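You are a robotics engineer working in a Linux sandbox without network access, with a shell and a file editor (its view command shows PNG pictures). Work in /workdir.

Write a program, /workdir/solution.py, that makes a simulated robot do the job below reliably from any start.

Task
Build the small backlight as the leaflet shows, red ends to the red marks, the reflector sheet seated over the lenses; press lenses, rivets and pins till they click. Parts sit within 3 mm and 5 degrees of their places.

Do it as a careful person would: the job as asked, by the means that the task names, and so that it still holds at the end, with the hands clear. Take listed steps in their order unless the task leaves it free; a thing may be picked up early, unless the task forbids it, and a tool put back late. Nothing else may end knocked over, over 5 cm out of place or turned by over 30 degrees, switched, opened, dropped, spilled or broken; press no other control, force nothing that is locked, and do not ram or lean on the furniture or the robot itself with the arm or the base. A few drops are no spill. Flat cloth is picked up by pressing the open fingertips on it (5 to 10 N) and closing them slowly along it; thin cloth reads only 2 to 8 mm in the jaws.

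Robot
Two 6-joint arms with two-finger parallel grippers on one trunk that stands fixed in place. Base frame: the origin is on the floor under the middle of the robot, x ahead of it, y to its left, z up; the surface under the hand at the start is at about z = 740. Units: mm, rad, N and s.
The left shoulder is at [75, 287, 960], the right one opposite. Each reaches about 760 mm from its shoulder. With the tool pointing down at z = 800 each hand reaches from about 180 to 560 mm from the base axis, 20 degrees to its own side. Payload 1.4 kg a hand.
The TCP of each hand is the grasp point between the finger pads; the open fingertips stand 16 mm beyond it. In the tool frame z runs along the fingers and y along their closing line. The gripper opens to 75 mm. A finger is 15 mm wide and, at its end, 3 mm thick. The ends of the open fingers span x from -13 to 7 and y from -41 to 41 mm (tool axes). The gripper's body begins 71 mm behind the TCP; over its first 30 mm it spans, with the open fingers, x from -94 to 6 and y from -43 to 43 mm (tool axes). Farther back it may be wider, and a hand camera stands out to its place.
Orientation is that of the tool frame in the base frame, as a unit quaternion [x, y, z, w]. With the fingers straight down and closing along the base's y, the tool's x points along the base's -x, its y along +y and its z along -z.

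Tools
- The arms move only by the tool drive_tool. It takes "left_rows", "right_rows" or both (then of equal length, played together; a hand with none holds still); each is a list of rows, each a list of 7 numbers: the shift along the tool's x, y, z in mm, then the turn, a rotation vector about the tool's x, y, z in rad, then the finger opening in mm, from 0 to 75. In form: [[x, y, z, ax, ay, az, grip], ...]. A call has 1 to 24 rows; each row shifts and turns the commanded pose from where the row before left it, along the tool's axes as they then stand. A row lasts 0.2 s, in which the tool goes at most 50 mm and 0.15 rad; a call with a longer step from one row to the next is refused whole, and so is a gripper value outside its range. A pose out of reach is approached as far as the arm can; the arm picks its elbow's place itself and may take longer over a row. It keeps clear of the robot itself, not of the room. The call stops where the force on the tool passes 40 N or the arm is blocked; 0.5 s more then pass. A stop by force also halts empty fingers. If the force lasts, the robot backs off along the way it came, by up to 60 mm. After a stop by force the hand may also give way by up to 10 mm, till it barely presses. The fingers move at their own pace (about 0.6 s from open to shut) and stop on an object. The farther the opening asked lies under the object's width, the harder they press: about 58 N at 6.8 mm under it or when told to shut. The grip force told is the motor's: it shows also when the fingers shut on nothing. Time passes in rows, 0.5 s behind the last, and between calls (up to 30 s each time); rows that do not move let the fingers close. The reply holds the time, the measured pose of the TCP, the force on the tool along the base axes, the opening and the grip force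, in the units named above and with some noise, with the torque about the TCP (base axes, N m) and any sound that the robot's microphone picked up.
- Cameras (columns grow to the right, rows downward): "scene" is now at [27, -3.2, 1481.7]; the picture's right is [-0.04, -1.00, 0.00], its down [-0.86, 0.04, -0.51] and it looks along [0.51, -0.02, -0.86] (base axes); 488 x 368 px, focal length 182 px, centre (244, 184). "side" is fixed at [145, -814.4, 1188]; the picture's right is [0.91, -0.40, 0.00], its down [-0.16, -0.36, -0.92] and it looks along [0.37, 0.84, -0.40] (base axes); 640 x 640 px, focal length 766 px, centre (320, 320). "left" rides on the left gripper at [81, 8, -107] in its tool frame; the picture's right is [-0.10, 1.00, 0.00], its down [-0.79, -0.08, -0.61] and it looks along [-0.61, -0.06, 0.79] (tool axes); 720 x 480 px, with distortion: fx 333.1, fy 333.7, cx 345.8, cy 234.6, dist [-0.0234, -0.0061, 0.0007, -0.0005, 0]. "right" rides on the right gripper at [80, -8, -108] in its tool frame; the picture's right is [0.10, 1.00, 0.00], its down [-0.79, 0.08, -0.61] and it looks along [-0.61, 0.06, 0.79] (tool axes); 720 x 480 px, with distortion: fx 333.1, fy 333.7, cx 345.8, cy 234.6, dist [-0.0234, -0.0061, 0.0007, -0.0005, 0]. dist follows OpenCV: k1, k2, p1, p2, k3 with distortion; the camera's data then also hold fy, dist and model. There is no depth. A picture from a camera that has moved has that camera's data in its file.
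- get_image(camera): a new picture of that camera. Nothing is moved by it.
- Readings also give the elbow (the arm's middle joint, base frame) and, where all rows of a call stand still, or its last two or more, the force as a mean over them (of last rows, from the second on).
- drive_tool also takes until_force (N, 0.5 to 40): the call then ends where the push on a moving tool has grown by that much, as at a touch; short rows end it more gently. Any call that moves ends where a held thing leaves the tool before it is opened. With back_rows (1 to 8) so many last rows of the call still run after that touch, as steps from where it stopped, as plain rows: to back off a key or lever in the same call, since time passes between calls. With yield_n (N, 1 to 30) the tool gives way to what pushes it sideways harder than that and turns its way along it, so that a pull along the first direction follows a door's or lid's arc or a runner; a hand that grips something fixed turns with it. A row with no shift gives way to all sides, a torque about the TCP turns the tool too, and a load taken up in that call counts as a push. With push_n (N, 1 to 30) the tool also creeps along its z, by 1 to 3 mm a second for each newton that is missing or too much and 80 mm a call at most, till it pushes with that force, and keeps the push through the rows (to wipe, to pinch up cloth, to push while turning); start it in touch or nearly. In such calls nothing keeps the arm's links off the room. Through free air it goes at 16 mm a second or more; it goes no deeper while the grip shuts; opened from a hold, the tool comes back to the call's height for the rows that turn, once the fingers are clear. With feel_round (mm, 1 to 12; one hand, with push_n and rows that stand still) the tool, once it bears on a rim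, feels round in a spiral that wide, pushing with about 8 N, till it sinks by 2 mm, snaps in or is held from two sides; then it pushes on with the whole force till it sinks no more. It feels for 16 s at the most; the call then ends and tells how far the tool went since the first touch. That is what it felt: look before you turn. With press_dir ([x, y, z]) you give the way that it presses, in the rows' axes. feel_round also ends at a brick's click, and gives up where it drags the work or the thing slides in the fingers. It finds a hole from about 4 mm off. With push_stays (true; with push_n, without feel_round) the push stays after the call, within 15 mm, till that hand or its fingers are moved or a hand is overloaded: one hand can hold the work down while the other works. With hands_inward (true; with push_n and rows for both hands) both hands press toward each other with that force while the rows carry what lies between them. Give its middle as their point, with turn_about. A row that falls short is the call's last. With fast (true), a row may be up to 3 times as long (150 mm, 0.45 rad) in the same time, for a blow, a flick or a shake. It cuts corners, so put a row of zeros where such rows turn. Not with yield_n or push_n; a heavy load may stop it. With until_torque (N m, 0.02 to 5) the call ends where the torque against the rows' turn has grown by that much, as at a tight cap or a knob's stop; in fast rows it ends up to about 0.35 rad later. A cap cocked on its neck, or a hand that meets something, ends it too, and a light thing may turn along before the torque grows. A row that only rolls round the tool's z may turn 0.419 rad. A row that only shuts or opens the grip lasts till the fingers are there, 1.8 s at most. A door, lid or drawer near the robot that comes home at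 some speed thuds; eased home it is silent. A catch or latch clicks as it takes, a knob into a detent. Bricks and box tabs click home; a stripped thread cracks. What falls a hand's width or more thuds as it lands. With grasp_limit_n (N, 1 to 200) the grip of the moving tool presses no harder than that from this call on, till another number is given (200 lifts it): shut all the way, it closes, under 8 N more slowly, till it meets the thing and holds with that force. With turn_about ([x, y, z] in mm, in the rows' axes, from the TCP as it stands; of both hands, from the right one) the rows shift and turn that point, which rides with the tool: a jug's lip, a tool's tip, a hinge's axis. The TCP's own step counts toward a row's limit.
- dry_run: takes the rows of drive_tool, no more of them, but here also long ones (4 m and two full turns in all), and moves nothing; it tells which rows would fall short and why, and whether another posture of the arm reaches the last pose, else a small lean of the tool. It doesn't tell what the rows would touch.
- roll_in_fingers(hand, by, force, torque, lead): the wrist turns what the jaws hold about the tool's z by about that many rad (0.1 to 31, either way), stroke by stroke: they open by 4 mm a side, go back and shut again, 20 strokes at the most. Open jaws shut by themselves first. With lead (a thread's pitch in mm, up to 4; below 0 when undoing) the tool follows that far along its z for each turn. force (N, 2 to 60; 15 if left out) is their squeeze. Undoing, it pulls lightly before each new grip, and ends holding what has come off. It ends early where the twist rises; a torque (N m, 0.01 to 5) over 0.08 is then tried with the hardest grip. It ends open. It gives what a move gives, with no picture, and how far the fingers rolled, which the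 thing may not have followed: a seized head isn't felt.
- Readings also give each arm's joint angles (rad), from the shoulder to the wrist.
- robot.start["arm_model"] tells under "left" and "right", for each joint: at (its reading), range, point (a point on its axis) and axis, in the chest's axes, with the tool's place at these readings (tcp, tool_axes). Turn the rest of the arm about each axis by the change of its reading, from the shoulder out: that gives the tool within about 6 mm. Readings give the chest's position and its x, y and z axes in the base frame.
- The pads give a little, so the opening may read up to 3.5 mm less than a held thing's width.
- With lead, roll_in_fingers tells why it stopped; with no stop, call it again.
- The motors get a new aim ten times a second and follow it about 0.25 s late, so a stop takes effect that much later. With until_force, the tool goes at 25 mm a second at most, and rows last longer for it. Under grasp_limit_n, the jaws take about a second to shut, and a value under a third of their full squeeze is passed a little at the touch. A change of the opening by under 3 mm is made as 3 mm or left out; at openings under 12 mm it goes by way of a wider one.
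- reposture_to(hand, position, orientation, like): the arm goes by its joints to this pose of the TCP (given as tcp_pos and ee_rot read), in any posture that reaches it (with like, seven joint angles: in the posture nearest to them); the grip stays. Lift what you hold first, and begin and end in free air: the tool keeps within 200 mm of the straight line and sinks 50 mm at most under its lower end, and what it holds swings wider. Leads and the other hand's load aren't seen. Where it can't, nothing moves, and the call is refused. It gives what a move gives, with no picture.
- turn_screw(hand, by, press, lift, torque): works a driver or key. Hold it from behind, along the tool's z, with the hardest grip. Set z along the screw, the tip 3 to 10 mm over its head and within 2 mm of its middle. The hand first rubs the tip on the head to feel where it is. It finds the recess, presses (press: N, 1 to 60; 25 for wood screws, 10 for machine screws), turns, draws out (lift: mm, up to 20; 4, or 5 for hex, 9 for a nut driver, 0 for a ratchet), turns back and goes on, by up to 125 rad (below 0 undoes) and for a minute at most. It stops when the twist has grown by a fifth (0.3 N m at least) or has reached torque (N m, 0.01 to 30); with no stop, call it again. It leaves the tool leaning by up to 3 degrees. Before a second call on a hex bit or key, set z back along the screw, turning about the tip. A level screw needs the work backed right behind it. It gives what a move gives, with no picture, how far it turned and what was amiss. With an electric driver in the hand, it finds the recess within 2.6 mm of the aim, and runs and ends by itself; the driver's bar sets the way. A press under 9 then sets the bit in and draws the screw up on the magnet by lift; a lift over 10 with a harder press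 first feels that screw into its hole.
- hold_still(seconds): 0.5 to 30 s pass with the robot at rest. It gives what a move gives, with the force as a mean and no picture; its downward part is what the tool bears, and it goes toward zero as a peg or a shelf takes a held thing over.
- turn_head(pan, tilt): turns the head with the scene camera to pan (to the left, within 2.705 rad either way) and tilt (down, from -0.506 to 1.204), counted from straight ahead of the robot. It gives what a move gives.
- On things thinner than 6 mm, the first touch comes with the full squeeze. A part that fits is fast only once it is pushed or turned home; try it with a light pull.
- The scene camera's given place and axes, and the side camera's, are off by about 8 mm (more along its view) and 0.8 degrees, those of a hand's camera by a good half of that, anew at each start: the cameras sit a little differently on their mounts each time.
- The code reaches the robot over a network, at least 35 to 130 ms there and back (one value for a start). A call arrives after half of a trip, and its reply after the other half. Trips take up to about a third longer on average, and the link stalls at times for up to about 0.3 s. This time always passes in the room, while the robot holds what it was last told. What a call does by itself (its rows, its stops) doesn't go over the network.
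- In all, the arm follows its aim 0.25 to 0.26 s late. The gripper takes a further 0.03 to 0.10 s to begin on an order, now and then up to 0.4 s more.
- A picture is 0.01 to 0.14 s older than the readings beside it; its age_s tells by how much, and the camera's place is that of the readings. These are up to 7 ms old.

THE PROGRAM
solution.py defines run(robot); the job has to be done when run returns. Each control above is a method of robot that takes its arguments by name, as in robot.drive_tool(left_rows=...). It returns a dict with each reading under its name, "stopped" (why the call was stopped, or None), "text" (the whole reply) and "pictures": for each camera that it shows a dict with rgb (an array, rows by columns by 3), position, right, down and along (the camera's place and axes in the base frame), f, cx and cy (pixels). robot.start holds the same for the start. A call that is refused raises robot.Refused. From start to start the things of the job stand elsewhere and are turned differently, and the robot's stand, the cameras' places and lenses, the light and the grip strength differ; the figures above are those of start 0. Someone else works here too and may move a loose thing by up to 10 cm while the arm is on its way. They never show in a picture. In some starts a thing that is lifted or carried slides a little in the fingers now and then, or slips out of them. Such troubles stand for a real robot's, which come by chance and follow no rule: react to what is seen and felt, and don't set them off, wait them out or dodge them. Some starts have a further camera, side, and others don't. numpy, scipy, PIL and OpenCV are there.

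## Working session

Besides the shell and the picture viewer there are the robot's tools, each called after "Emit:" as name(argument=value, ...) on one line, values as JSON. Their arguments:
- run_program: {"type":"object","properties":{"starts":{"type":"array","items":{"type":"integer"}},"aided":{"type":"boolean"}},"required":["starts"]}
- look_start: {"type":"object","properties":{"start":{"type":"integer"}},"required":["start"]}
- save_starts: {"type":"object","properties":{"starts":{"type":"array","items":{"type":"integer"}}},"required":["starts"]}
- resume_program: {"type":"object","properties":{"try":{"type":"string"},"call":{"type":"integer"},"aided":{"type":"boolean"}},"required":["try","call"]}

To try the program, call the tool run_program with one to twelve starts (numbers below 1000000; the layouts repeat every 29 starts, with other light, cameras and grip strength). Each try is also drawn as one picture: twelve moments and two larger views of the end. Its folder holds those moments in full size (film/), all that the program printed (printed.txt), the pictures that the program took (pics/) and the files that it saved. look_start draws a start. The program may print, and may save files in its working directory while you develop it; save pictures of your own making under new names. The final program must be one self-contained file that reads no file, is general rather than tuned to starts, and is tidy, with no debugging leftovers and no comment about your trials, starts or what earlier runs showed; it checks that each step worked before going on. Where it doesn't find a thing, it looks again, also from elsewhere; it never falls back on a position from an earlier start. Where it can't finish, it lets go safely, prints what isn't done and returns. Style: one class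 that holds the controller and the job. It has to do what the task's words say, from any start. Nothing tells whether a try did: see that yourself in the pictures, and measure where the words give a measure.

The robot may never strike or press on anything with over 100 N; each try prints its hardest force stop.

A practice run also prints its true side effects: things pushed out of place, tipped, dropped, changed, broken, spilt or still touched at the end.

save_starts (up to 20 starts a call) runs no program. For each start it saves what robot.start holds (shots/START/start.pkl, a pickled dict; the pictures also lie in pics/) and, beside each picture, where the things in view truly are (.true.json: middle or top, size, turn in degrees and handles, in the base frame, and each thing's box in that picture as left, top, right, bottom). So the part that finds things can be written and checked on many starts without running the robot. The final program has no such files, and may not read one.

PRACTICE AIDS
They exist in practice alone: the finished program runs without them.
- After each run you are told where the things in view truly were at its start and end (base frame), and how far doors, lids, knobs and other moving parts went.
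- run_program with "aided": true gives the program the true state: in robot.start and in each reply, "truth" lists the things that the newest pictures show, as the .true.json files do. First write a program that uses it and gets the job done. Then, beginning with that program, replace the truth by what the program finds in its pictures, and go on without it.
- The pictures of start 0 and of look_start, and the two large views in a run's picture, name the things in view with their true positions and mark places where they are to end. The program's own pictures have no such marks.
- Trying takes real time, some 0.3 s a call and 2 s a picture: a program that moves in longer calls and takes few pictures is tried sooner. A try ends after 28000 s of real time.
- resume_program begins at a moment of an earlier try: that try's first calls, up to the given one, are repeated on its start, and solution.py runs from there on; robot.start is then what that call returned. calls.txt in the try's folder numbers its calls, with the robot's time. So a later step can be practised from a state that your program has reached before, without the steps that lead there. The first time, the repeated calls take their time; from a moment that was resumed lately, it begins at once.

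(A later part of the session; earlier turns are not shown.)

```bash
cd /workdir && cat src/55_look* src/60_job* src/70_run*
```

```text
    # --------------------------------------------------------------- looking

    def track(self, view, thing, least=3):
        return self.track_outline(view, thing) if thing.kind in PROFILES else self.track_marks(view, thing, least)

    def is_landmark(self, view, thing):
        if thing.hand or (thing.seat and thing.kind in PROFILES) or not thing.examined:
            return False
        if thing.kind in MARKS:
            return True
        pixels = self.project(view, apply(self.pose_of(thing), self.body(thing.kind)))
        return self.sample(view.free, pixels).min() > 0.9 and np.ptp(pixels[:, 0]) > 15

    def look(self, hand, wanted=None, least=3):
        """Takes a picture and learns from the known things in it; notes on each whether it was seen."""
        view = self.photo(hand)
        for thing in self.things:
            thing.seen = thing is not wanted and self.is_landmark(view, thing) and self.track(view, thing)
        if wanted:
            wanted.seen = self.track(view, wanted, least)
            wanted.seen |= any(sheet.seen and sheet.parent is wanted for sheet in self.all_of("sheet"))
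        if wanted and not wanted.seen:
            covariance = self.covariance.copy()
            self.loosen(wanted, 3 * ON_THE_LEVEL)
            wanted.seen = self.track(view, wanted, max(least, 4))
            self.covariance = self.covariance if wanted.seen else covariance
        return view

    def calibrate_camera(self, hand):
        view = optics_of(self.robot.start["pictures"][hand])
        view.hand, view.opening = hand, self.arms[hand].width
        for outward in (-30, 0, -15, None):
            if self.calibrate_mount([view]):
                return
            if outward is None:
                raise Setback(f"the {hand} camera does not see its fingers")
            self.make_room_for(hand)
            self.take_posture(hand, outward, 330, 900, -10)
            view = self.photo(hand)

    def inspect(self, thing, hands=HANDS):
        """Makes sure of a thing by a look from above; tells whether that worked."""
        least = 4 if thing.seat else {"pan": 6, "board": 7, "sheet": 12}.get(thing.kind, 5)
        middle = MARKS[thing.kind][:, :3].mean(0) if thing.kind in MARKS else MIDDLE[thing.kind] * UP
        for distance, twist, lean in VIEWPOINTS:
            hand = self.aim_at(apply(self.pose_of(thing), middle), distance, hands, twist, lean)
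            self.look(hand, thing, least - (thing.examined or twist < 0))
            if thing.seen:
                break
        thing.examined = thing.seen
        return thing.seen

    def find_large(self, thing, view):
        """Finds a large thing anew, beginning with this overview."""
        for pan in (0.5, -0.2, None):
            others = [self.pose_of(other) for other in self.all_of(thing.kind) if other is not thing]
            covered = thing is self.pan and any(sheet.seat for sheet in self.all_of("sheet"))
            for pose in self.locate(view, "sheet" if covered else thing.kind):
                if all(length((pose - other)[:2, 3]) > 20 for other in others):
                    self.lay_down(thing, pose)
                    if self.inspect(thing):
                        return pose
            if pan is None:
                raise Setback(f"the {thing.kind} is not to be found")
            self.read(self.robot.turn_head(pan=pan, tilt=1.0))
            view = self.overview()

    def lay_down(self, thing, pose):
        """Notes that a large thing lies about there, on whatever is under it."""
        above = [other for other in self.things if other.kind in PROFILES or any(k is thing for k in self.chain(other))]
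        points = apply(pose, self.body(thing.kind) * [0.8, 0.6, 1])
        ground = self.on_map(self.height_map(without=above) - self.fixtures, points) + TABLE - points[:, 2]
        height = max(ground.max(), 0) * (thing.kind in HANDLING)
        self.put(thing, shift(z=0.7 * height) @ pose, np.array([20, 20, 0, 0, 0, 7]) + 0.6 * height * ANY_WAY)
        thing.examined, thing.seat = False, None

    def learn_arm(self, hand):
        """Looks at the nearest large things in several postures, which shows the filter the arm's errors."""
        things = sorted(self.all_of("pan", "board", "sheet"),
                        key=lambda thing: length(self.pose_of(thing)[:3, 3] - SHOULDER[hand]))
        for k, distance, twist, lean in ((0, 200, 50, 0), (0, 220, -50, 0), (0, 180, 0, 35), (1, 220, 0, 25)):
            self.aim_at(self.pose_of(things[k])[:3, 3], distance, [hand], twist, lean)
            self.look(hand)

    def lacking(self):
        return [kind for kind in PROFILES if len(self.all_of(kind)) < len(SEATS[kind])]

    def is_vacant(self, point, but=None):
        return all(length((apply(self.pose_of(part), MIDDLE[part.kind] * UP) - point)[:2]) > 12
                   for part in self.all_of(*PROFILES) if part is not but)

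    def sightings(self, views, around, within):
        """What looks like round parts that aren't known yet, in the first of these views and near a point."""
        view, ground = views[0], self.ground_map()
        plain = tuple(MARKS) if self.setbacks else ("board",)
        allowed = 1 - self.cover(view, [thing for thing in self.things if thing.kind not in plain], 1)
        for pixel, black in self.blobs(view, allowed):
            foot = self.foot_under(view, pixel, ground)
            sight = view.camera[:3, 3] - foot
            kinds = [kind for kind in self.lacking() if (kind == "rivet") == black]
            if kinds and length((foot - around)[:2]) < within and sight[2] > 0.25 * length(sight):
                found = self.best_posture(views, kinds, pixel, ground)
                if found.merit > 0.5 and self.is_vacant(found.middle):
                    yield found

    def examine(self, point):
        """Looks at a spot from two sides and takes note of the round parts there."""
        hand = self.aim_at(point, 210, twist=-35)
        views = [self.look(hand), self.look(self.aim_at(point, 210, [hand], twist=35))]
        offers = [*self.sightings(views, point, 80), *self.sightings(views[::-1], point, 80)]
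        for found in sorted(offers, key=lambda found: -found.merit):
            if found.merit < 0.58 or found.kind not in self.lacking() or not self.is_vacant(found.middle):
                continue
            part = self.add_thing(found.kind, found.pose, 3 * ON_THE_LEVEL)
            for view in views:
                self.turn_to(view)
                part.examined |= self.track_outline(view, part)
            if not part.examined:
                self.forget(part)

    def follow_hints(self, points, kinds, examined):
        """Examines those points that are new, as long as parts of these kinds are lacking."""
        for point in points:
            known = [self.pose_of(part)[:3, 3] for part in self.all_of(*PROFILES)]
            if set(kinds) & set(self.lacking()) and all(length((point - spot)[:2]) > 18 for spot in examined + known):
                self.examine(point)
                examined.append(point)

    def search(self, kinds):
        """Looks over the table till all parts of these kinds are known: from the head, then from ever closer."""
        self.follow_hints(self.specks(self.overview()), kinds, [])
        trays = self.all_of("pan", "sheet")
        inside = np.any([self.footprint(tray, 12) for tray in trays], 0)
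        wanted = ndimage.minimum_filter(self.table & (self.fixtures == TABLE), 25) & (MAP_REACH < 740)
        for distance, twist in ((380, 0), (280, 30 * (-1) ** self.failures)):
            unseen, examined = wanted & ~(inside & (not self.setbacks)), []
            while unseen.any() and set(kinds) & set(self.lacking()):
                gain = ndimage.uniform_filter(unseen * 1.0, 120) * unseen / (100 + length(MAP_CELLS - self.last_loss))
                point = np.r_[MAP_CELLS.reshape(-1, 2)[gain.argmax()], TABLE]
                view = self.look(self.aim_at(point, distance, twist=twist, lean=10))
                free, covered = (self.top_view(view, image, TABLE + 8) > 0.5 for image in (view.free, self.cover(view, trays, 1)))
                shown = ndimage.minimum_filter(free, 15) & (inside | ~covered)
                away = length(MAP_CELLS - point[:2])
                unseen = ndimage.binary_opening(unseen & ~(shown & (away < 0.7 * distance)) & (away > 60), iterations=3)
                hints = sorted(self.sightings([view], point, 350), key=lambda hint: -hint.merit)
                self.follow_hints([hint.middle for hint in hints], kinds, examined)

    def survey(self):
        """Finds all things of the job."""
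        for hand in HANDS:
            self.calibrate_camera(hand)
            self.arms[hand].grip = 20.0
        view = self.overview()
        for kind in ("pan", "sheet", "board"):
            self.add_thing(kind, (self.locate(view, kind) + [np.eye(4)])[0], ANY_WAY)
        self.pan, sheet, board = self.things
        self.map_fixtures(view)
        rough = self.find_large(self.pan, view)
        self.head_error = shift(*(self.pose_of(self.pan) - rough)[:2, 3])
        view.camera = self.head_error @ view.camera
        self.find_large(sheet, view)
        self.learn_arm("left")
        self.find_large(board, view)
        self.map_fixtures(view)
        for kind, places in (("strip", STRIP_RESTS), ("lens", LENS_POSTS)):
            for place in places:
                self.add_thing(kind, shift(*place), 0.3 * ON_THE_LEVEL, board).examined = True
        self.learn_arm("right")
        self.search(list(PROFILES))

    # -------------------------------------------------------------- handling

    def approach(self, hand, target, tool, above):
        """Comes to hover over the pose that `tool()` gives, and makes sure that the target is there."""
        self.hover(hand, tool(), above)
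        view = self.look(hand, target)
        if target is None or target.seen:
            return view
        if not self.inspect(target, [hand]):
            raise Setback(f"the {target.kind} is not where it was")
        self.hover(hand, tool(), above)
        return self.look(hand)

    def pick(self, carry):
        """Takes up a part. A lens on its post has to be taken too low to be pressed on with that hold."""
        hand, part = carry.hand, carry.part
        arm, way = self.arms[hand], HANDLING[part.kind]
        pinch = part.kind == "sheet"
        on_post = part.kind == "lens" and tuple(part.rest[:3, 3]) in LENS_POSTS

        def tool(back=0.0):
            return self.pose_of(part) @ carry.grasp @ shift(z=-back * pinch)

        arm.grip = way.around
        self.loosen(part, 1.2 * ANY_SHIFT * (part.parent is None))
        self.approach(hand, part, lambda: tool(30), 15 if pinch else 35)
        self.go(hand, self.lifted(hand, tool(20), 2.5 * (not pinch)))
        self.look(hand, part)
        self.go(hand, shift(z=-DEEPER * on_post) @ tool(), (1, 1, 0.8 if self.is_upright(part) else 0.5), 5)
        if part.kind == "strip":
            self.move(hand, shift(z=-DEEPER) @ tool())
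        self.set_grip(hand, 0, way.squeeze)
        if not -2.5 < arm.width - way.width < (2.5 if carry.stop.seat else 6):
            self.set_grip(hand, way.around)
            part.examined = False
            raise Setback(f"the {part.kind} did not come into the jaws")
        off = inverse(self.tool_pose(hand)) @ tool()
        x, _, z = apply(off, FINGERTIPS)
        in_hand = shift(x, 0, z) @ turn(y=turn_of(off)[1]) @ shift(*-FINGERTIPS) @ inverse(carry.grasp)
        self.put(part, in_hand, IN_THE_PINCH if pinch else 0.2 * IN_THE_JAWS, hand=hand)
        arm.held, part.badly_held, part.seat = part, on_post, None
        self.rise(hand, 40)
        if not carry.stop.seat and not on_post:
            self.check_load(self.look(hand))

    def check_load(self, view):
        """Sees whether the part has slid in the fingers, and fails if it is gone."""
        arm = self.arms[view.hand]
        part = arm.held
        if arm.width < HANDLING[part.kind].width - 2.5:
            raise Setback(f"the {part.kind} has slipped")
        if part.kind != "lens":
            askew = part.kind in PROFILES and abs(part.rest[1, 2]) > 0.1
            self.loosen(part, 1.5 * (ASKEW if askew else IN_THE_JAWS))
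            self.track(view, part, 5 if part.kind == "sheet" else 2)

    def deliver(self, carry):
        """Brings the held part to a stop and lets go of it, unless it doesn't go home there."""
        hand, part, stop = carry.hand, carry.part, carry.stop

        def tool(height, aside=(0, 0)):
            return shift(*aside, height) @ self.pose_of(stop.parent) @ carry.end @ inverse(self.local_pose(part))

        target = self.chain(stop.parent)[-1] if stop.parent and part.kind != "sheet" else None
        self.check_load(self.approach(hand, target, lambda: tool(stop.above), 30))
        self.go(hand, tool(stop.above + 2))
        if stop.seat or stop.above > 10:
            self.check_load(self.look(hand))
        if stop.seat and HANDLING[part.kind].push:
            if not self.press_home(hand, tool):
                part.badly_held = True
                self.failures += 1
                return self.rise(hand, 35)
        else:
            self.go(hand, tool(stop.above), (0.7, 0.7, 3), 3 * (stop.above > 10))
            self.go(hand, tool(stop.drop + 0.5))
            self.move(hand, tool(stop.drop - 1.5), still=0)
        self.let_go(hand, carry.end, stop.parent)
        part.seat = stop.seat
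        if stop.seat and part.kind in MARKS:
            self.check_seat(part)
        elif stop.seat and not self.clicked:
            part.seat = None
            raise Setback(f"the {part.kind} has come off again")

    def press_home(self, hand, tool):
        """Presses the held part into its seat, after a miss where that most likely still is; tells whether it went."""
        arm = self.arms[hand]
        part, way = arm.held, HANDLING[arm.held.kind]

        def off_seat():
            return apply(self.tool_pose(hand), FINGERTIPS) - apply(tool(0), FINGERTIPS)

        def is_home():
            return self.clicked if part.kind in PROFILES else off_seat()[2] < 4.5

        offsets = np.moveaxis(np.mgrid[-20:21, -20:21], 0, -1) / 4
        belief = np.exp(-0.5 * (length(offsets) / 1.3) ** 2 - 0.5 * (offsets @ tool(0)[:2, 1] / 0.9) ** 2)
        self.clicked = False
        for attempt in range(4):
            aim = offsets.reshape(-1, 2)[ndimage.gaussian_filter(belief, 2.5).argmax()]
            self.go(hand, tool(way.above, aim), (0.7, 0.7, 2), 3)
            if attempt % 2:
                self.check_load(self.look(hand))
            unloaded, height, push = arm.force[2], way.above - 4, 0
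            self.go(hand, tool(height, aim), (0.5, 0.5, 3), 3)
            landed, most = off_seat()[:2], way.push * (1 + 0.13 * min(attempt, 2))
            while not is_home() and height > -12 and push < 40 and length(off_seat()[:2] - landed) < 5:
                borne = arm.force[2] - unloaded
                if borne > most:
                    break
                if borne < 4 and not push:
                    height -= 5 if height > 0 else 3
                else:
                    push += np.clip(most - borne, 4, 11)
                self.move(hand, tool(height, aim), 1, push)
            if push:
                self.move(hand, tool(height, aim), 0)
            for thing in [self.pan] + self.all_of("strip"):
                self.loosen(thing, 0.3 * ON_THE_LEVEL)
            if is_home():
                return True
            belief *= 1 - 0.85 * np.exp(-0.5 * (length(offsets - landed) / 0.8) ** 2)
        return False

    def let_go(self, hand, pose, parent):
        arm = self.arms[hand]
        part = arm.held
        self.set_grip(hand, HANDLING[part.kind].loose)
        arm.held = None
        self.put(part, pose, ON_THE_LEVEL, parent)
        if not self.is_upright(part):
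            on_its_side = self.lying(part.kind, np.arctan2(pose[1, 2], pose[0, 2]) / DEG, 90)
            self.put(part, shift(*apply(pose, MIDDLE[part.kind] * UP)[:2], TABLE) @ on_its_side, 2 * ON_THE_LEVEL)
        if part.kind == "sheet":
            self.go(hand, self.tool_pose(hand) @ shift(z=-30))
        self.rise(hand, 35)

    def check_seat(self, part):
        """Measures whether a strip or the sheet lies flat in its seat."""
        self.loosen(part, np.array([2, 2, 3, 3 * (part.kind == "sheet"), 3, 2]))
        seen = self.inspect(part)
        corners = self.body(part.kind)
        off = np.abs(apply(self.local_pose(part), corners) - apply(part.rest, corners)).max(0)
        if not seen or np.any(off > (2.5, 2.5, 3)):
            part.seat, part.examined = None, seen
            raise Setback(f"the {part.kind} is not in its seat")
        self.put(part, part.rest, 0.5 * ON_THE_LEVEL, self.pan)

    def count_seated(self):
        """Looks whether all round parts that were fitted are still there."""
        unseen = [part for part in self.all_of(*PROFILES) if part.seat]
        for distance, twist, lean in VIEWPOINTS * 2:
            middle = np.mean([self.pose_of(part)[:3, 3] for part in unseen], 0)
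            view = self.look(self.aim_at(middle, distance, twist=twist, lean=lean), self.pan)
            unseen = [part for part in unseen if self.fit_outline(view, part.kind, self.pose_of(part), 4).share < 0.55]
            if not unseen:
                return
        for thing in unseen if self.pan.seen else [self.pan]:
            thing.examined, thing.seat = False, None
        raise Setback(f"a {unseen[0].kind} is missing from its seat")

    def withdraw(self):
        """Gets the hands clear after a setback, and notes what they have lost."""
        for hand, arm in self.arms.items():
            part = arm.held
            lost = self.has_lost()
            if apply(self.tool_pose(hand), FINGERTIPS)[2] < TABLE + CRUISE:
                self.rise(hand, 35)
            if part:
                self.drive(hand, [], still=3)
            if part and (lost or arm.width < HANDLING[part.kind].width - 2.5):
                arm.held, part.examined = None, False
                self.put(part, shift(*self.pose_of(part)[:2, 3], TABLE), ON_THE_LEVEL)
                self.set_grip(hand, 20)
        for part in self.all_of(*PROFILES):
            if not part.examined:
                self.last_loss = self.pose_of(part)[:2, 3]
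                self.forget(part)

    def take_stock(self):
        """Finds again the large things that are not where they were."""
        view = self.overview()
        for thing in self.all_of(*MARKS):
            if thing.hand or thing.seat:
                continue
            moved = all(length((pose - self.pose_of(thing))[:2, 3]) > 25 for pose in self.locate(view, thing.kind))
            if (moved or not thing.examined) and not (thing.examined and self.inspect(thing)):
                self.find_large(thing, view)

    # --------------------------------------------------------------- the job

    def free_seats(self, kind):
        return [seat for seat in SEATS[kind] if all(part.seat != seat for part in self.all_of(kind))]

    def next_pair(self, kind):
        """The free seat that is the hardest to reach, and the part that is best brought there."""
        seat = max(self.free_seats(kind), key=lambda seat: min(
            length(apply(self.pose_of(self.pan), seat) - SHOULDER[hand]) for hand in HANDS))
        loose = [part for part in self.all_of(kind) if not part.seat]
        if not loose:
            raise Setback(f"a {kind} is not to be found")
        return seat, min(loose, key=lambda part: (not part.hand, self.plan(part, seat, False).cost))

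    def fit_one(self, kind):
        """Brings one part of a kind to its seat."""
        if kind in self.lacking() and not any(arm.held for arm in self.arms.values()):
            self.search([kind])
        seat, part = self.next_pair(kind)
        for _ in range(7):
            if not part.hand:
                self.pick(self.next_carry(part, seat))
            self.deliver(self.next_carry(part, seat))
            if part.seat:
                return
        raise Setback(f"a {kind} does not get to its place")

    def build(self):
        self.survey()
        for kind in HANDLING:
            while self.free_seats(kind):
                try:
                    if self.failures:
                        self.withdraw()
                        self.take_stock()
                    self.fit_one(kind)
                    self.failures = 0
                    if kind in PROFILES and not self.free_seats(kind):
                        self.count_seated()
                except (Setback, self.robot.Refused) as setback:
                    print("Setback:", setback)
                    self.setbacks, self.failures = self.setbacks + 1, self.failures + 1
                    if self.failures > MOST_FAILURES:
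                        raise
        self.make_room_for(None)


    def give_up(self):
        """Puts down what the hands hold and takes them out of the way."""
        for hand, arm in self.arms.items():
            try:
                if arm.held:
                    arm.held.badly_held = True
                    self.deliver(self.next_carry(arm.held, SEATS[arm.held.kind][0]))
                self.take_posture(hand, *PARKED)
            except (Setback, self.robot.Refused) as setback:
                print(f"The {hand} hand could not finish clearing up:", setback)
                self.set_grip(hand, 30)


def run(robot):
    builder = BacklightBuilder(robot)
    try:
        builder.build()
        print("The backlight is built.")
    except (Setback, robot.Refused) as setback:
        builder.give_up()
        print(f"Stopped because {setback}. Not fitted:",
              ", ".join(f"{len(builder.free_seats(kind))} x {kind}" for kind in HANDLING if builder.free_seats(kind)))
```

```bash
cd /workdir && cat src/30_vision* src/35_parts* src/50_find*
```

```text
    # ---------------------------------------------------------------- vision

    def photo(self, hand):
        view = optics_of(self.robot.get_image(camera=hand)["pictures"][hand])
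        view.hand, view.joints, view.opening = hand, self.arms[hand].joints, self.arms[hand].width
        view.free = self.free_pixels(view)
        self.turn_to(view)
        return view

    @staticmethod
    def project(view, points, camera=None):
        local = apply(inverse(view.camera if camera is None else camera), points)
        flat = local[..., :2] / np.maximum(local[..., 2:], 1e-3)
        x, y = flat[..., 0], flat[..., 1]
        square = np.minimum(x * x + y * y, 2.5)
        k1, k2, p1, p2, k3 = view.distortion
        radial = 1 + square * (k1 + square * (k2 + square * k3))
        near = square < 2.5
        bent = np.stack([x * radial + near * (2 * p1 * x * y + p2 * (square + 2 * x * x)),
                         y * radial + near * (2 * p2 * x * y + p1 * (square + 2 * y * y))], -1)
        return np.clip(bent * view.focal + view.centre, -5000, 5000)

    @staticmethod
    def point_at(view, pixels, height):
        """Where the rays of these pixels meet a level plane."""
        flat = ((np.asarray(pixels, float) - view.centre) / view.focal).reshape(-1, 1, 2)
        flat = cv2.undistortPoints(flat, np.eye(3), view.distortion)[:, 0]
        rays = np.c_[flat, np.ones(len(flat))] @ view.camera[:3, :3].T
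        origin = view.camera[:3, 3]
        return origin + rays * ((height - origin[2]) / np.minimum(rays[:, 2], -1e-3))[:, None]

    @staticmethod
    def sample(image, pixels):
        pixels = np.asarray(pixels, np.float32)
        grid = pixels if pixels.ndim == 3 else pixels[None]
        values = cv2.remap(image, grid[..., 0], grid[..., 1], cv2.INTER_LINEAR)
        return values if pixels.ndim == 3 else values[0]

    def free_pixels(self, view):
        """1 where the picture isn't covered by the gripper, else 0."""
        mount = self.arms[view.hand].mount
        hulls = [(hull + [0, view.opening / 2, 0]) * [1, side, 1] for hull in FINGER_HULLS for side in (1, -1)]
        hulls.append(np.array(list(itertools.product((6, -60), (-50, 0, 50), (-57, -100)))))
        free = np.ones(view.rgb.shape[:2], np.uint8)
        for hull in hulls:
            cv2.fillConvexPoly(free, cv2.convexHull(self.project(view, hull, mount).round().astype(np.int32)), 0)
        return cv2.erode(free, np.ones((3, 3))).astype(np.float32)

    def steps_across(self, image, pixels, normals, reach):
        """Offsets along each normal, and how fast the image's value grows there."""
        offsets = np.arange(-reach - 2, reach + 2.1, 0.5)
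        line = pixels[:, None] + offsets[:, None] * normals[:, None]
        along = normals[:, None, ::-1] * [0.7, -0.7]
        profile = sum(self.sample(image, line + side * along) for side in (-1, 0, 1)) / 3
        return offsets[3:-3], 2 * ndimage.gaussian_filter1d(profile, 1.6, axis=1, order=1)[:, 3:-3]

    @staticmethod
    def nearest_peaks(offsets, values):
        """For each row, the offset and height of its strongest peak, near ones preferred."""
        before, here, after = values[:, :-2], values[:, 1:-1], values[:, 2:]
        merit = here * np.exp(-0.5 * (offsets[1:-1] / offsets[-1]) ** 2) * (here > before) * (here >= after)
        at = np.arange(len(values)), merit.argmax(1)
        bend = np.minimum(before[at] - 2 * here[at] + after[at], -1e-6)
        fine = np.clip(0.25 * (before[at] - after[at]) / bend, -0.25, 0.25)
        return offsets[1:-1][at[1]] + fine, np.where(merit[at] > 0, here[at], 0)

    def finger_outline(self, view, mount):
        points, ahead = [], []
        for side in (1, -1):
            corners = (FINGER + [0, view.opening / 2, 0]) * [1, side, 1]
            for a, b, start, end, count in FINGER_EDGES[:5 if view.opening > 40 else 3]:
                edge = corners[b] - corners[a]
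                points.append(corners[a] + np.linspace(start, end, count)[:, None] * edge)
                ahead.append(points[-1] + 0.01 * side * edge)
        pixels = self.project(view, np.vstack(points), mount)
        along = self.project(view, np.vstack(ahead), mount) - pixels
        return pixels, along[:, ::-1] * [1, -1] / length(along)[:, None]

    def calibrate_mount(self, views):
        """Finds how the camera sits on the hand from the fingers' outline; tells whether it fits."""
        arm = self.arms[views[0].hand]
        shades = [np.log(view.rgb[..., 1] + 10) for view in views]
        gradients = [np.dstack([ndimage.gaussian_filter(shade, 3, order=order) for order in ((0, 1), (1, 0))])
                     for shade in shades]

        def mount(values):
            return arm.mount @ shift(*values[:3]) @ turn(*values[3:6])

        grid = np.array(list(itertools.product(np.arange(-20, 20.1, 1), repeat=2)))
        trials = []
        for depth in np.arange(-24, 24.1, 2):
            merit = 0
            for view, gradient in zip(views, gradients):
                at = np.array([0, 0, depth, 0, 0, 0])
                normals = self.finger_outline(view, mount(at))[1]
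                pixels, jacobian = slopes(lambda v: self.finger_outline(view, mount(v))[0].ravel(), at)
                moved = (pixels + grid @ jacobian[:, :2].T).reshape(len(grid), -1, 2)
                merit = merit + np.tanh(12 * (self.sample(gradient, moved) * normals).sum(-1)).sum(1)
            trials.append((merit.max(), *grid[merit.argmax()], depth))
        values = np.r_[max(trials)[1:], 0, 0, 0, 0]
        prior = 0.3 / np.array([10, 10, 10, 0.4 * DEG, 0.4 * DEG, 0.4 * DEG, 0.3])
        for reach in (5, 4, 3, 2, 2, 2):
            rows, gaps = [], []
            for view in views:
                pixels, normals = self.finger_outline(view, mount(values))
                found, strength = self.nearest_peaks(*self.steps_across(view.rgb[..., 1], pixels, normals, reach))
                jacobian = slopes(lambda v: (self.finger_outline(view, mount(v))[0] * normals).sum(1) + v[6], values)[1]
                rows.append(jacobian[strength > 5])
                gaps.append(found[strength > 5] - values[6])
            rows, gaps = np.vstack(rows), np.concatenate(gaps)
            weighted = rows.T / (1 + (gaps / (0.08 * reach ** 2)) ** 2)
            values = values + np.linalg.solve(weighted @ rows + np.diag(prior ** 2),
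                                              weighted @ gaps - prior ** 2 * values)
        if np.sum(np.abs(gaps) < 0.6) < 25 * len(views):
            return False
        arm.mount = mount(values)
        for view in views:
            view.free = self.free_pixels(view)
        return True

    def find_discs(self, view, pose, mark, reach):
        """Pixels of the discs that look like this mark within `reach` of its place."""
        x, y, z, radius, look = mark
        middle = apply(pose, [x, y, z])
        sight = view.camera[:3, 3] - middle
        grain = length(sight) / view.focal[0]
        facing = sight @ pose[:3, 2] / length(sight)
        if facing < 0.3 or radius * facing < 1.1 * grain:
            return []
        step = radius / 6
        rim = radius + {DARK: max(1.4, 0.35 * radius), BRIGHT: 1.2, YELLOW: 2.0}[look]
        half = int(np.ceil(rim / step))
        span = np.arange(-half - int(reach / step) - 2, half + int(reach / step) + 3) * step
        plane = np.stack(np.broadcast_arrays(x + span[None], y + span[:, None], z), -1)
        pixels = self.project(view, apply(pose, plane))
        colour = self.sample(view.rgb, pixels)
        shade = colour.mean(2)
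        patch = {DARK: -shade, BRIGHT: shade, YELLOW: colour[..., :2].mean(2) - colour[..., 2]}[look]
        distance = np.hypot(*np.mgrid[-half:half + 1, -half:half + 1]) * step
        window = (distance <= rim).astype(np.float32) / np.sum(distance <= rim)
        disc = 0.5 - 0.5 * np.tanh((distance - radius) / (1.1 * grain))
        disc = (disc - np.sum(disc * window)).astype(np.float32)
        power = np.sum(disc * disc * window)

        def mean(image, kernel=window):
            return cv2.matchTemplate(image, kernel.astype(np.float32), cv2.TM_CCORR)

        contrast = mean(patch, disc * window) / power
        match = contrast * np.sqrt(power / np.maximum(mean(patch * patch) - mean(patch) ** 2, 1))
        good = ((match > 0.72) & (contrast > 0.16 * mean(shade)) & (match == ndimage.maximum_filter(match, 5))
                & (mean(self.sample(view.free, pixels)) > 0.98))
        found = []
        for row, column in sorted(np.argwhere(good[1:-1, 1:-1]) + 1, key=lambda at: -match[tuple(at)])[:6]:
            lines = match[row, column - 1:column + 2], match[row - 1:row + 2, column]
            fine = [0.5 * (a - c) / min(a - 2 * b + c, -1e-9) for a, b, c in lines]
            found.append(self.project(view, apply(pose, plane[row + half, column + half] + np.r_[fine, 0] * step)))
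        return found

    def match_marks(self, view, pose, marks, expected, covariance):
        """The marks that are seen, as {number: pixel}, given where they are expected and how surely."""
        spread = np.sqrt(np.diag(covariance).reshape(-1, 2).max(1))
        grain = length(apply(pose, marks[:, :3]) - view.camera[:3, 3]) / view.focal[0]
        size = np.array(view.free.shape[::-1])
        inside = np.all(np.abs(expected.reshape(-1, 2) - size / 2) < size / 2 + np.minimum(spread, 40)[:, None], 1)
        candidates = [self.find_discs(view, pose, mark, np.clip(4 * s * g, 2.5, 60)) if seen else []
                      for mark, s, g, seen in zip(marks, spread, grain, inside)]
        noise = np.repeat(0.5 + 0.03 * np.minimum(spread, 60), 2)
        return self.associate(expected, covariance + np.diag(noise ** 2), candidates)

    def track_marks(self, view, thing, least):
        """Looks for a large thing's marks and learns from them; tells whether enough were there."""
        marks = self.open_marks(thing)
        if len(marks) < least:
            return False
        seen = self.match_marks(view, self.pose_of(thing), marks, *self.forecast(view, thing, marks[:, :3]))
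        if len(seen) < least:
            return False
        marks = marks[list(seen)]
        self.absorb(view, thing, marks[:, :3], list(seen.values()), np.where(marks[:, 4] == DARK, 0.25, 0.5))
        return True

    def open_marks(self, thing):
        marks = MARKS[thing.kind]
        if thing.kind == "strip" and thing.seat is not None:
            marks = marks[marks[:, 4] == YELLOW]
        for part in self.all_of(*PROFILES):
            if part.parent is thing:
                marks = marks[length(marks[:, :2] - part.rest[:2, 3]) > 8]
        return marks

    # ------------------------------------------------- seeing the round parts

    def outline(self, view, kind, pose):
        """Points along a round part's outline in this view (in its axes), and its outward normals there."""
        angles = np.arange(28) * 2 * np.pi / 28
        rings = np.array([np.c_[r * np.cos(angles), r * np.sin(angles), z + 0 * angles] for r, z in PROFILES[kind]])
        pixels = self.project(view, apply(pose, rings))
        pieces = []
        for k in range(len(rings) - 1):
            solid, flat = np.vstack(rings[k:k + 2]), np.vstack(pixels[k:k + 2])
            hull = cv2.convexHull(flat.astype(np.float32), returnPoints=False)[:, 0]
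            hull = np.r_[hull, hull[0]]
            sides = np.diff(flat[hull], axis=0)
            normals = sides[:, ::-1] * [1, -1] / np.maximum(length(sides), 1e-6)[:, None]
            way = np.r_[0, np.cumsum(length(sides))]
            stops = np.arange(0.5, way[-1], max(1.0, np.ptp(pixels, axis=(0, 1)).sum() / 45))
            pieces.append(Record(points=np.array([np.interp(stops, way, c) for c in solid[hull].T]).T,
                                 normals=normals[np.searchsorted(way, stops) - 1],
                                 walls=normals, limits=(normals * flat[hull[:-1]]).sum(1)))
        points = np.vstack([piece.points for piece in pieces])
        flat = self.project(view, apply(pose, points))
        shown = np.all([(flat @ piece.walls.T - piece.limits).max(1) > -0.15 for piece in pieces], 0)
        shown &= ~np.any(np.tril((length(flat[:, None] - flat) < 0.7) & shown, -1), 1)
        return points[shown], np.vstack([piece.normals for piece in pieces])[shown]

    @staticmethod
    def edge_tensor(view):
        """For each pixel, how clear an edge it lies on, as a vector at twice the edge's angle."""
        if view.edges is None:
            shade = cv2.GaussianBlur(np.log(view.rgb + 25), (0, 0), 0.9)
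            shade = np.dstack([shade, 3 * (shade[..., 1] - shade[..., 0])])
            across, down = (cv2.Sobel(shade, -1, *order, scale=1 / 8) for order in ((1, 0), (0, 1)))
            tensor = np.dstack([(across * across - down * down).sum(2), 2 * (across * down).sum(2)])
            size = length(tensor) + 1e-9
            view.edges = tensor * (view.free * np.tanh(np.sqrt(size) / 0.12) / size)[..., None]
        return view.edges

    def search_outline(self, view, kind, pose, reach):
        """The shift in the picture (up to `reach` pixels) at which the outline fits best, and how well (0 to 1)."""
        points, normals = self.outline(view, kind, pose)
        pixels = self.project(view, apply(pose, points))
        span = np.arange(-int(reach), int(reach) + 1)
        shifts = np.stack(np.meshgrid(span, span), -1).reshape(-1, 2)
        doubled = np.c_[normals[:, 0] ** 2 - normals[:, 1] ** 2, 2 * normals.prod(1)]
        moved = shifts[:, None] + pixels
        shown = np.maximum(self.sample(view.free, moved).sum(1), 0.7 * len(points))
        merit = (self.sample(self.edge_tensor(view), moved) * doubled).sum((1, 2)) / shown
        return shifts[merit.argmax()], merit.max()

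    def fit_outline(self, view, kind, pose, reach):
        """The points of an outline that lie on edges near its expected place, and their share of it."""
        points, normals = self.outline(view, kind, pose)
        pixels = self.project(view, apply(pose, points)) + self.search_outline(view, kind, pose, reach)[0]
        shade = np.sqrt(view.rgb + 4)
        for tolerance in (1.0, 0.5):
            offsets, steps = self.steps_across(shade, pixels, normals, 2)
            gaps, strength = self.nearest_peaks(offsets, length(steps))
            found = pixels + gaps[:, None] * normals
            shown = np.minimum(self.sample(view.free, pixels + normals), self.sample(view.free, pixels - normals)) > 0.9
            weights = shown * np.minimum(strength / 0.5, 1) ** 2 / (1 + (gaps / tolerance) ** 2)
            swirl = (pixels - pixels.mean(0))[:, ::-1] * [0.04, -0.04]
            rows = np.c_[normals, (normals * swirl).sum(1), np.ones(len(normals))]
            step = np.linalg.solve(rows.T * weights @ rows + np.diag([0.1, 0.1, 0.3, 2]), rows.T * weights @ gaps)
            pixels = pixels + step[:2] + step[2] * swirl
        fitting = shown & (strength > 0.15) & (np.abs(gaps - rows @ step) < 0.8)
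        return Record(points=points[fitting], pixels=found[fitting], normals=normals[fitting],
                      share=fitting.sum() / max(shown.sum(), 0.4 * len(shown)))

    def slants(self, view, thing):
        """The poses of a round part as it may be turned about the line of sight."""
        pose, index = self.pose_of(thing), thing.index[3:]
        sight = (self.local_pose(thing) @ inverse(pose))[:3, :3] @ (pose - view.camera)[:3, 3]
        sight /= length(sight)
        way = self.covariance[np.ix_(index, index)] @ sight
        count = int(60 * np.sqrt(abs(way @ sight))) if thing.hand or not self.is_upright(thing) else 0
        for angle in np.arange(-count, count + 1) * 0.045:
            state = self.state.copy()
            state[index] += angle * way / (way @ sight + 1e-12)
            yield self.pose_of(thing, state)

    def track_outline(self, view, thing):
        """Looks for a round part where it is expected and learns from it; tells whether it is there."""
        reach = np.clip(4 * np.sqrt(np.diag(self.forecast(view, thing, [MIDDLE[thing.kind] * UP])[1]).max()), 5, 30)
        pose = max(self.slants(view, thing), key=lambda pose: self.search_outline(view, thing.kind, pose, reach)[1])
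        fit = self.fit_outline(view, thing.kind, pose, reach)
        if fit.share > 0.6:
            self.absorb(view, thing, fit.points, fit.pixels, 0.2 * np.sqrt(len(fit.points)), fit.normals)
        return fit.share > 0.6

    # ----------------------------------------------- finding the large things

    def top_view(self, view, image, height):
        """An image of a view drawn on the map, as if all in it lay at this height."""
        return self.sample(image, self.project(view, np.dstack([MAP_CELLS, np.full(MAP_SHAPE, height)])))

    @staticmethod
    def materials(view):
        """For each material, an image that is 1 where the picture has its colour."""
        red, green, blue = np.moveaxis(np.log(cv2.GaussianBlur(view.rgb, (0, 0), 0.7) + 10), -1, 0)
        table = (green - red > 0.1) & (green - blue > 0.08)
        light = green - (np.median(green[table]) if table.mean() > 0.01 else 4.8)
        plain = (np.abs(red - blue - 0.06) < 0.25) & ~table
        found = {"table": table, "white": plain & (light > 0.45), "grey": plain & (light <= 0.45),
                 "black": light < np.where(plain, -0.25, -0.7), "pale": plain & (light > 0.1),
                 "wood": (red - green > 0.05) & (green - blue > 0.22),
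                 "red": np.clip(5 * (red - green - np.abs(green - blue) - 0.12), 0, 1)}
        return {name: mask.astype(np.float32) for name, mask in found.items()}

    def cover(self, view, things, margin):
        """1 where the picture shows one of these things or is within `margin` pixels of one."""
        covered = np.zeros(view.rgb.shape[:2], np.float32)
        for thing in things:
            points = apply(self.pose_of(thing), self.body(thing.kind))
            points = points[apply(inverse(view.camera), points)[:, 2] > 20]
            if len(points):
                cv2.fillConvexPoly(covered, cv2.convexHull(self.project(view, points).round().astype(np.int32)), 1)
        return ndimage.maximum_filter(covered, 2 * margin + 1)

    def overview(self):
        """The head's picture of the table, with both arms out of the way."""
        self.make_room_for(None)
        view = optics_of(self.robot.get_image(camera="scene")["pictures"]["scene"])
        view.camera, view.free = self.head_error @ view.camera, np.ones(view.rgb.shape[:2], np.float32)
        green = ndimage.binary_opening(self.top_view(view, self.materials(view)["table"], TABLE) > 0.5, iterations=8)
        if not green.any():
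            raise Setback("the table is not in sight")
        hull = cv2.convexHull(np.argwhere(green)[:, ::-1].astype(np.int32))
        self.table = cv2.fillConvexPoly(np.zeros(MAP_SHAPE, np.uint8), hull, 1) > 0
        return view

    def map_fixtures(self, view):
        """Whatever else hides the table, as the leaflet does, is taken to stand tall; the next tables hold low things."""
        explained = self.materials(view)["table"] + self.cover(view, self.things, 4)
        hidden = ndimage.binary_opening(self.table & (self.top_view(view, explained, TABLE) < 0.5), np.ones((25, 25)))
        rise = ndimage.maximum_filter1d(np.minimum(4 * MAP_CELL * np.cumsum(hidden, 0), 500), 21, 1)
        neighbours = ~ndimage.maximum_filter(self.table, 41) & self.table.any(1, keepdims=True)
        self.fixtures = np.maximum(TABLE_AND_STAND, TABLE + np.maximum(rise, 80 * neighbours)).astype(np.float32)

    def locate(self, view, kind):
        """Rough poses that a large thing may have in the overview, the likeliest first; its red end is at -x."""
        material, height, gaps = LOOKS[kind]
        materials = self.materials(view)
        fill, red = (self.top_view(view, materials[name], TABLE + height) for name in (material, "red"))
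        fill = ndimage.uniform_filter(ndimage.grey_closing(np.maximum(fill, red), gaps), 3)[::2, ::2]
        offsets = np.moveaxis(np.mgrid[-58:59, -58:59], 0, -1) * 2 * MAP_CELL
        headings, merits = np.arange(0, 180, 2) * DEG, []
        for heading in headings:
            outside = (np.abs(offsets @ turn(z=heading)[:2, :2]) - HALF_SIZE[kind]).max(-1)
            inner, ring = outside < 0, (outside >= 0) & (outside < 16)
            merits.append(cv2.filter2D(fill, -1, inner / inner.sum() - ring / ring.sum()) * self.table[::2, ::2])
        merits, poses = np.array(merits), []
        while merits.max() > 0.35 and len(poses) < 3:
            k, row, column = np.unravel_index(merits.argmax(), merits.shape)
            pose = shift(*MAP_CELLS[2 * row, 2 * column], TABLE) @ turn(z=headings[k])
            local = (MAP_CELLS - pose[:2, 3]) @ pose[:2, :2]
            near = np.all(np.abs(local) < np.add(HALF_SIZE[kind], 8), -1)
            poses.append(pose @ turn(z=np.pi * (np.sum(red * near * local[..., 0]) > 0)))
            merits[:, near[::2, ::2]] = 0
        return poses

    # ------------------------------------------------ finding the round parts

    @staticmethod
    def lying(kind, heading, tilt):
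        """The pose of a round part that is tilted on level ground, with its middle over the origin."""
        pose = turn(y=tilt * DEG) @ shift(z=-MIDDLE[kind])
        section = np.insert(PROFILES[kind], 1, 0, axis=1)
        return turn(z=heading * DEG) @ shift(z=-apply(pose, section)[:, 2].min()) @ pose

    def postures(self, kind):
        """The ways in which a round part can rest, the upright one first."""
        return [self.lying(kind, heading, tilt) for tilt in TILTS[kind] for heading in range(0, 360, 15 if tilt % 180 else 360)]

    def blobs(self, view, allowed, any_colour=False):
        """The small spots that stand out from their ground: pixel, and whether it is black."""
        materials = self.materials(view)
        layers = np.dstack([view.free * allowed, materials["black"], materials["pale"]])
        allowed, black, pale = np.moveaxis(cv2.blur(self.top_view(view, layers, TABLE + 12), (4, 4)), -1, 0)
        colour = self.top_view(view, view.rgb, TABLE + 12).astype(np.uint8)
        contrast = np.log(colour + np.float32(10)) - np.log(cv2.medianBlur(colour, 23) + np.float32(10))
        contrast = cv2.GaussianBlur(contrast[..., 1:].mean(2), (0, 0), 2)
        down, mixed, across = (ndimage.gaussian_filter(contrast, 1.5, order=(2 - k, k)) for k in range(3))
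        round_one = down * across - mixed ** 2 > 0.12 * (down + across) ** 2
        coloured = any_colour | (np.maximum(black * (contrast < 0), pale) > 0.5)
        merit = np.abs(contrast) * round_one * coloured * (allowed > 0.9) * self.table * (self.fixtures == TABLE)
        cells = np.argwhere((merit > 0.13) & (merit == ndimage.maximum_filter(merit, 9)))
        return [(self.project(view, np.r_[MAP_CELLS[row, column], TABLE + 12]), black[row, column] > 0.5)
                for row, column in cells]

    def specks(self, view):
        """The points at which the overview shows a small spot on the table, the most isolated first."""
        bare = ndimage.uniform_filter(self.top_view(view, self.materials(view)["table"], TABLE + 12), 25)
        spots = self.blobs(view, 1 - self.cover(view, self.things, 1), any_colour=True)
        points = np.reshape([self.point_at(view, pixel, TABLE + 12) for pixel, _ in spots], (-1, 3))
        shares = self.on_map(bare, points)
        return points[np.argsort(-shares)][:np.sum(shares > 0.78)]

    def ground_map(self):
        """The heights of the level surfaces that a round part can rest on."""
        return np.minimum(self.height_map(without=self.all_of(*PROFILES)) - self.fixtures, BOARD_TOP) + TABLE

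    def foot_under(self, view, pixel, ground):
        """The point of the ground on which a round part stands whose middle shows at this pixel."""
        levels = np.arange(TABLE + BOARD_TOP, TABLE - 0.5, -1)
        points = self.point_at(view, np.tile(pixel, (len(levels), 1)), levels + 11)
        first = np.argmax(self.on_map(ground, points) >= levels - 0.5)
        return np.r_[points[first, :2], levels[first]]

    def best_posture(self, views, kinds, pixel, ground):
        """Which part in which posture looks most like what shows at a pixel of the first view."""
        offers, foot = [], self.foot_under(views[0], pixel, ground)
        scale = views[0].focal[0] / length(foot - views[0].camera[:3, 3])
        for kind in kinds:
            sunk = [shift(z=-9)] * int(kind != "lens" and foot[2] > TABLE)
            for number, posture in enumerate(self.postures(kind) + sunk):
                height = apply(posture, MIDDLE[kind] * UP)[2]
                pose = shift(*self.point_at(views[0], pixel, foot[2] + height)[0] - height * UP) @ posture
                aside, merit = self.search_outline(views[0], kind, pose, 8 * scale)
                pose = shift(*self.point_at(views[0], pixel + aside, foot[2] + height)[0] - height * UP) @ posture
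                merits = [merit] + [self.search_outline(view, kind, pose, 3 * scale)[1] for view in views[1:]]
                offers.append(Record(kind=kind, pose=pose, middle=apply(pose, MIDDLE[kind] * UP),
                                     merit=np.mean(merits) + 0.06 * (number == 0)))
        return max(offers, key=lambda offer: offer.merit)
```

```bash
cd /workdir && cat tmp/t_full.py rp.py tmp/pl2.py tmp/a4.py ed.py sm.sh dv.sh; ls; ls runs 2>/dev/null | tail -30
```

```text
_run=run
def run(robot):
    global MOST_FAILURES
    MOST_FAILURES=4
    r=Spy(robot); trace(r,NAMES)
    f=BacklightBuilder.fit_one
    def fit_one(b,kind):
        try: f(b,kind)
        except Setback as e:
            if 'to be found' in str(e): raise KeyboardInterrupt
            raise
    BacklightBuilder.fit_one=fit_one
    try: _run(r)
    except KeyboardInterrupt: print('dev stop')
    except Exception: r.say(traceback.format_exc()); print(traceback.format_exc())
    r.save()
"""offline replay helpers"""
import zlib, pickle, numpy as np, cv2, importlib, subprocess, sys, glob
subprocess.run('cat /workdir/src/*.py > /workdir/core.py',shell=True)
from core import *
from mont import mont
exec(open('/workdir/devlib.py').read())
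np.set_printoptions(precision=2,suppress=True,linewidth=200)
def save(name,im): cv2.imwrite('/workdir/tmp/'+name+'.png',np.clip(im,0,255).astype('u1')[...,::-1] if im.ndim==3 else np.clip(im,0,255).astype('u1'))
def dec(o):
    o=dict(o); o['pictures']={c:{**p,'rgb':cv2.imdecode(p['rgb'],1) if p['rgb'].ndim<3 else p['rgb']} for c,p in o.get('pictures',{}).items()}; return o
class Rep:
    """photo(i) gives the view of log entry i"""
    def __init__(s,run):
        s.L=load_log(glob.glob(f'/workdir/runs/{run}')[0].split('/')[-1]); s.start=s.L[0][2]; s.b=BacklightBuilder(s)
        s.pics=[i for i,e in enumerate(s.L) if e[0]=='get_image' and e[1]['camera'] in HANDS]
    def get_image(s,camera): return dec(s.L[s.i][2])
    def rd(s,i):
        while 'left_tcp_pos' not in s.L[i][2]: i-=1
        return s.L[i][2]
    def photo(s,i,state=False):
        s.i=i
        if state: s.b.__dict__.update(pickle.loads(zlib.decompress(s.L[i][3]) if s.L[i][3][0]==120 else s.L[i][3])); s.b.covariance=s.b.covariance.astype(float)
        s.b.read(s.rd(i)); v=s.b.photo(s.L[i][1]['camera']); v.i=i; return v
def truth_of(R):
    T={}
    for e in R.L:
        for t in e[2].get('truth') or []:
            k=(*t['centre'],t['yaw'])
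            if k not in T.setdefault(t['name'].split()[-1],[]): T[t['name'].split()[-1]].append(k)
    return T
def tru(R,i,k):
    return [(t["centre"],t["yaw"],t["tilt"],t["foot_top_z"]) for t in R.L[i][2].get("truth",[]) if k in t["name"]]
def seed(R,spread=15):
    b=R.b; T=truth_of(R); o=Record()
    x,y,z,a=T['pan'][0]; o.pan=b.add_thing('pan',shift(x,y,TABLE)@turn(z=a*DEG),spread*ON_THE_LEVEL)
    x,y,z,a=T['sheet'][0]; o.sheet=b.add_thing('sheet',shift(x,y,TABLE)@turn(z=a*DEG),spread*ON_THE_LEVEL)
    x,y,z,a=max(T['strip'],key=lambda t:t[1]); o.board=b.add_thing('board',shift(x,y,TABLE)@turn(z=a*DEG)@shift(y=-82),spread*ON_THE_LEVEL)
    o.strips=[b.add_thing('strip',shift(*p),ON_THE_LEVEL,o.board) for p in STRIP_RESTS]
    return o,T
def commands(R):
    b=R.b; c={}; out=[]; b.read(R.start)
    for h in HANDS: c[h]=b.forward(h,b.arms[h].joints)
    q0={h:b.arms[h].joints for h in HANDS}
    for i,e in enumerate(R.L):
        if e[0]!='drive_tool': continue
        b.read(e[2])
        for h in HANDS:
            if h+'_rows' not in e[1]: continue
            c0=b.backward(h,c[h])
            for r in e[1][h+'_rows']: c[h]=c[h]@shift(*r[:3])@turn(*r[3:6])
            q=b.arms[h].joints; out.append(Record(i=i,h=h,q=q,q0=q0[h],c=b.backward(h,c[h]),c0=c0,n=len(e[1][h+'_rows']),rd=e[2])); q0[h]=q
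            if e[2]['stopped']: c[h]=b.forward(h,q)
    return out
def spy_absorb(b):
    rec=[]
    def absorb(view,thing,points,pixels,*a):
        l=BacklightBuilder.absorb(b,view,thing,points,pixels,*a); rec.append((thing,np.array(points),np.array(pixels),l)); return l
    b.absorb=absorb; return rec
def overlay(b,v,rec):
    im=v.rgb.astype('u1').copy()
    for t in b.things:
        if t.kind in MARKS:
            P=b.pose_of(t)
            for p in b.project(v,apply(P,MARKS[t.kind][:,:3])): cv2.circle(im,tuple((p*16).astype(int)),16,(255,0,0),-1,cv2.LINE_AA,4)
    for t,pts,px,l in rec:
        for p,e in zip(px,l): cv2.circle(im,tuple(p.round().astype(int)),9,(0,255,255)); cv2.putText(im,f'{e:.1f}',tuple(p.astype(int)+9),0,.4,(0,255,255))
    return im
import sys; sys.path.insert(0,'/workdir'); sys.path.insert(0,'/workdir/tmp')
from pl import *
def desc(b,c):
    T=b.pose_of(c.part)@c.grasp
    return f'{c.hand[0]}{c.cost:.0f}/L{np.degrees(np.arccos(-T[2,2])):.0f}/r{np.degrees(np.arcsin(T[2,1])):.0f}/p{np.degrees(np.arccos(-c.grasp[2,2])):.0f}'+('' if c.stop.seat else f'>{c.end[:2,3].round()}t{np.degrees(np.arccos(np.clip(c.end[2,2],-1,1))):.0f} ')
def chain(b,part,seat):
    s=''
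    for _ in range(5):
        for slack in (0,.5,1):
            c=b.plan(part,seat,slack=slack)
            if np.isfinite(c.cost): break
        else: return s+'NONE'
        s+=f'[{slack}]'*(slack>0)+desc(b,c); b.put(part,c.end,ANY_WAY,c.stop.parent)
        if not b.is_upright(part): b.put(part,shift(*apply(c.end,MIDDLE[part.kind]*UP)[:2],TABLE)@b.lying(part.kind,np.arctan2(c.end[1,2],c.end[0,2])/DEG,90),ANY_WAY)
        if c.stop.seat: break
    return s
if __name__=='__main__':
    b=layout(7); part=max(b.all_of('rivet'),key=lambda t:t.rest[0,3])
    for r in (710,725):
        b.put(part,shift(60+r*.967,-300+r*.255,TABLE),ANY_WAY); print(r,chain(b,part,SEATS['rivet'][0]),flush=True)
    for r in (670,690,705):
      for h in range(0,181,20):
        b.put(part,shift(60+r*.967,-300+r*.255,TABLE)@b.lying('rivet',h+15,90),ANY_WAY); print(r,h,chain(b,part,SEATS['rivet'][0]),flush=True)
from pl2 import *
R=Rep('020_start98'); b=R.b
v=R.photo(R.pics[-1],True); b.failures=0
p=[p for p in b.all_of('rivet') if not p.seat][1]
heights, grasps = b.height_map(without=[p]), b.grasps(p)
for slack in (0,.5):
    here=b.rate(b.stop_at(b.pose_of(p)),p,grasps,heights,slack)
    print(here.costs[:,-22:])
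    st=[b.rate(s,p,grasps,heights,slack) for s in b.resting_places(p,heights)]
    print(len(st))
    for tilt in (98,106):
        C=np.array([s.costs for s in st if abs(s.pose[2,2]-np.cos(tilt*DEG))<.01]).min((0,1)); print(tilt,C[-22:]); print(C[:-22])
    print(np.array([s.costs for s in st if s.pose[2,2]>.9]).min((0,1))[:-22])
def sub(p,a,b,n=1):
    p=__import__('glob').glob('/workdir/src/'+p+'*')[0]; s=open(p).read(); assert a in s,(p,a); open(p,'w').write(s.replace(a,b) if n==0 else s.replace(a,b,n))
def cut(p,a,b,new):
    p=__import__('glob').glob('/workdir/src/'+p+'*')[0]; s=open(p).read(); i=s.index(a); j=s.index(b,i) if b else len(s); open(p,'w').write(s[:i]+new+s[j:])
#!/bin/bash
# sm.sh RUN [pattern]: key events
grep -a "${2:-pick\|deliver\|load\|grip (0\|EXC\|HEARD\|STOP\|let_go\|+ pin\|search\|real}" runs/$1/dev.txt | tr -s ' ' | cut -c1-${3:-120}
#!/bin/bash
# dv.sh run [from to]: condensed log
if [ -n "$2" ]; then awk -v a=$2 -v b=$3 '{n=substr($1,2)+0} n>=a&&n<=b' runs/$1/dev.txt | sed 's/  */ /g' | cut -c1-${4:-170}; else
grep -E "EXC|HEARD [^s]|STOPPED|Trace|Error|real| \+ [rp]i|forget|give_up" runs/$1/dev.txt | sed 's/  */ /g' | cut -c1-170; fi
__pycache__
an.py
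ba.py
build.py
core.py
devlib.py
dv.sh
ed.py
fake.py
held.py
jumps.py
kin.py
miss.py
mont.py
perr.py
pics
ps.py
rp.py
runs
sh.py
shots
sm.sh
solution.py
src
src_013
src_015
src_020
start0
tmp
tr.py
xlib.py
011_start15
011_start16
011_start2
011_start3
011_start7
012_start0
012_start1
013_start0
013_start5
014_start16
014_start7
015_start36
015_start45
016_start22
016_start4
017_start33
017_start51
018_start51
019_start54
019_start60
019_start62
019_start65
020_start101
020_start98
021_start102
021_start127
022_start100
022_start104
022_start89
022_start96
```

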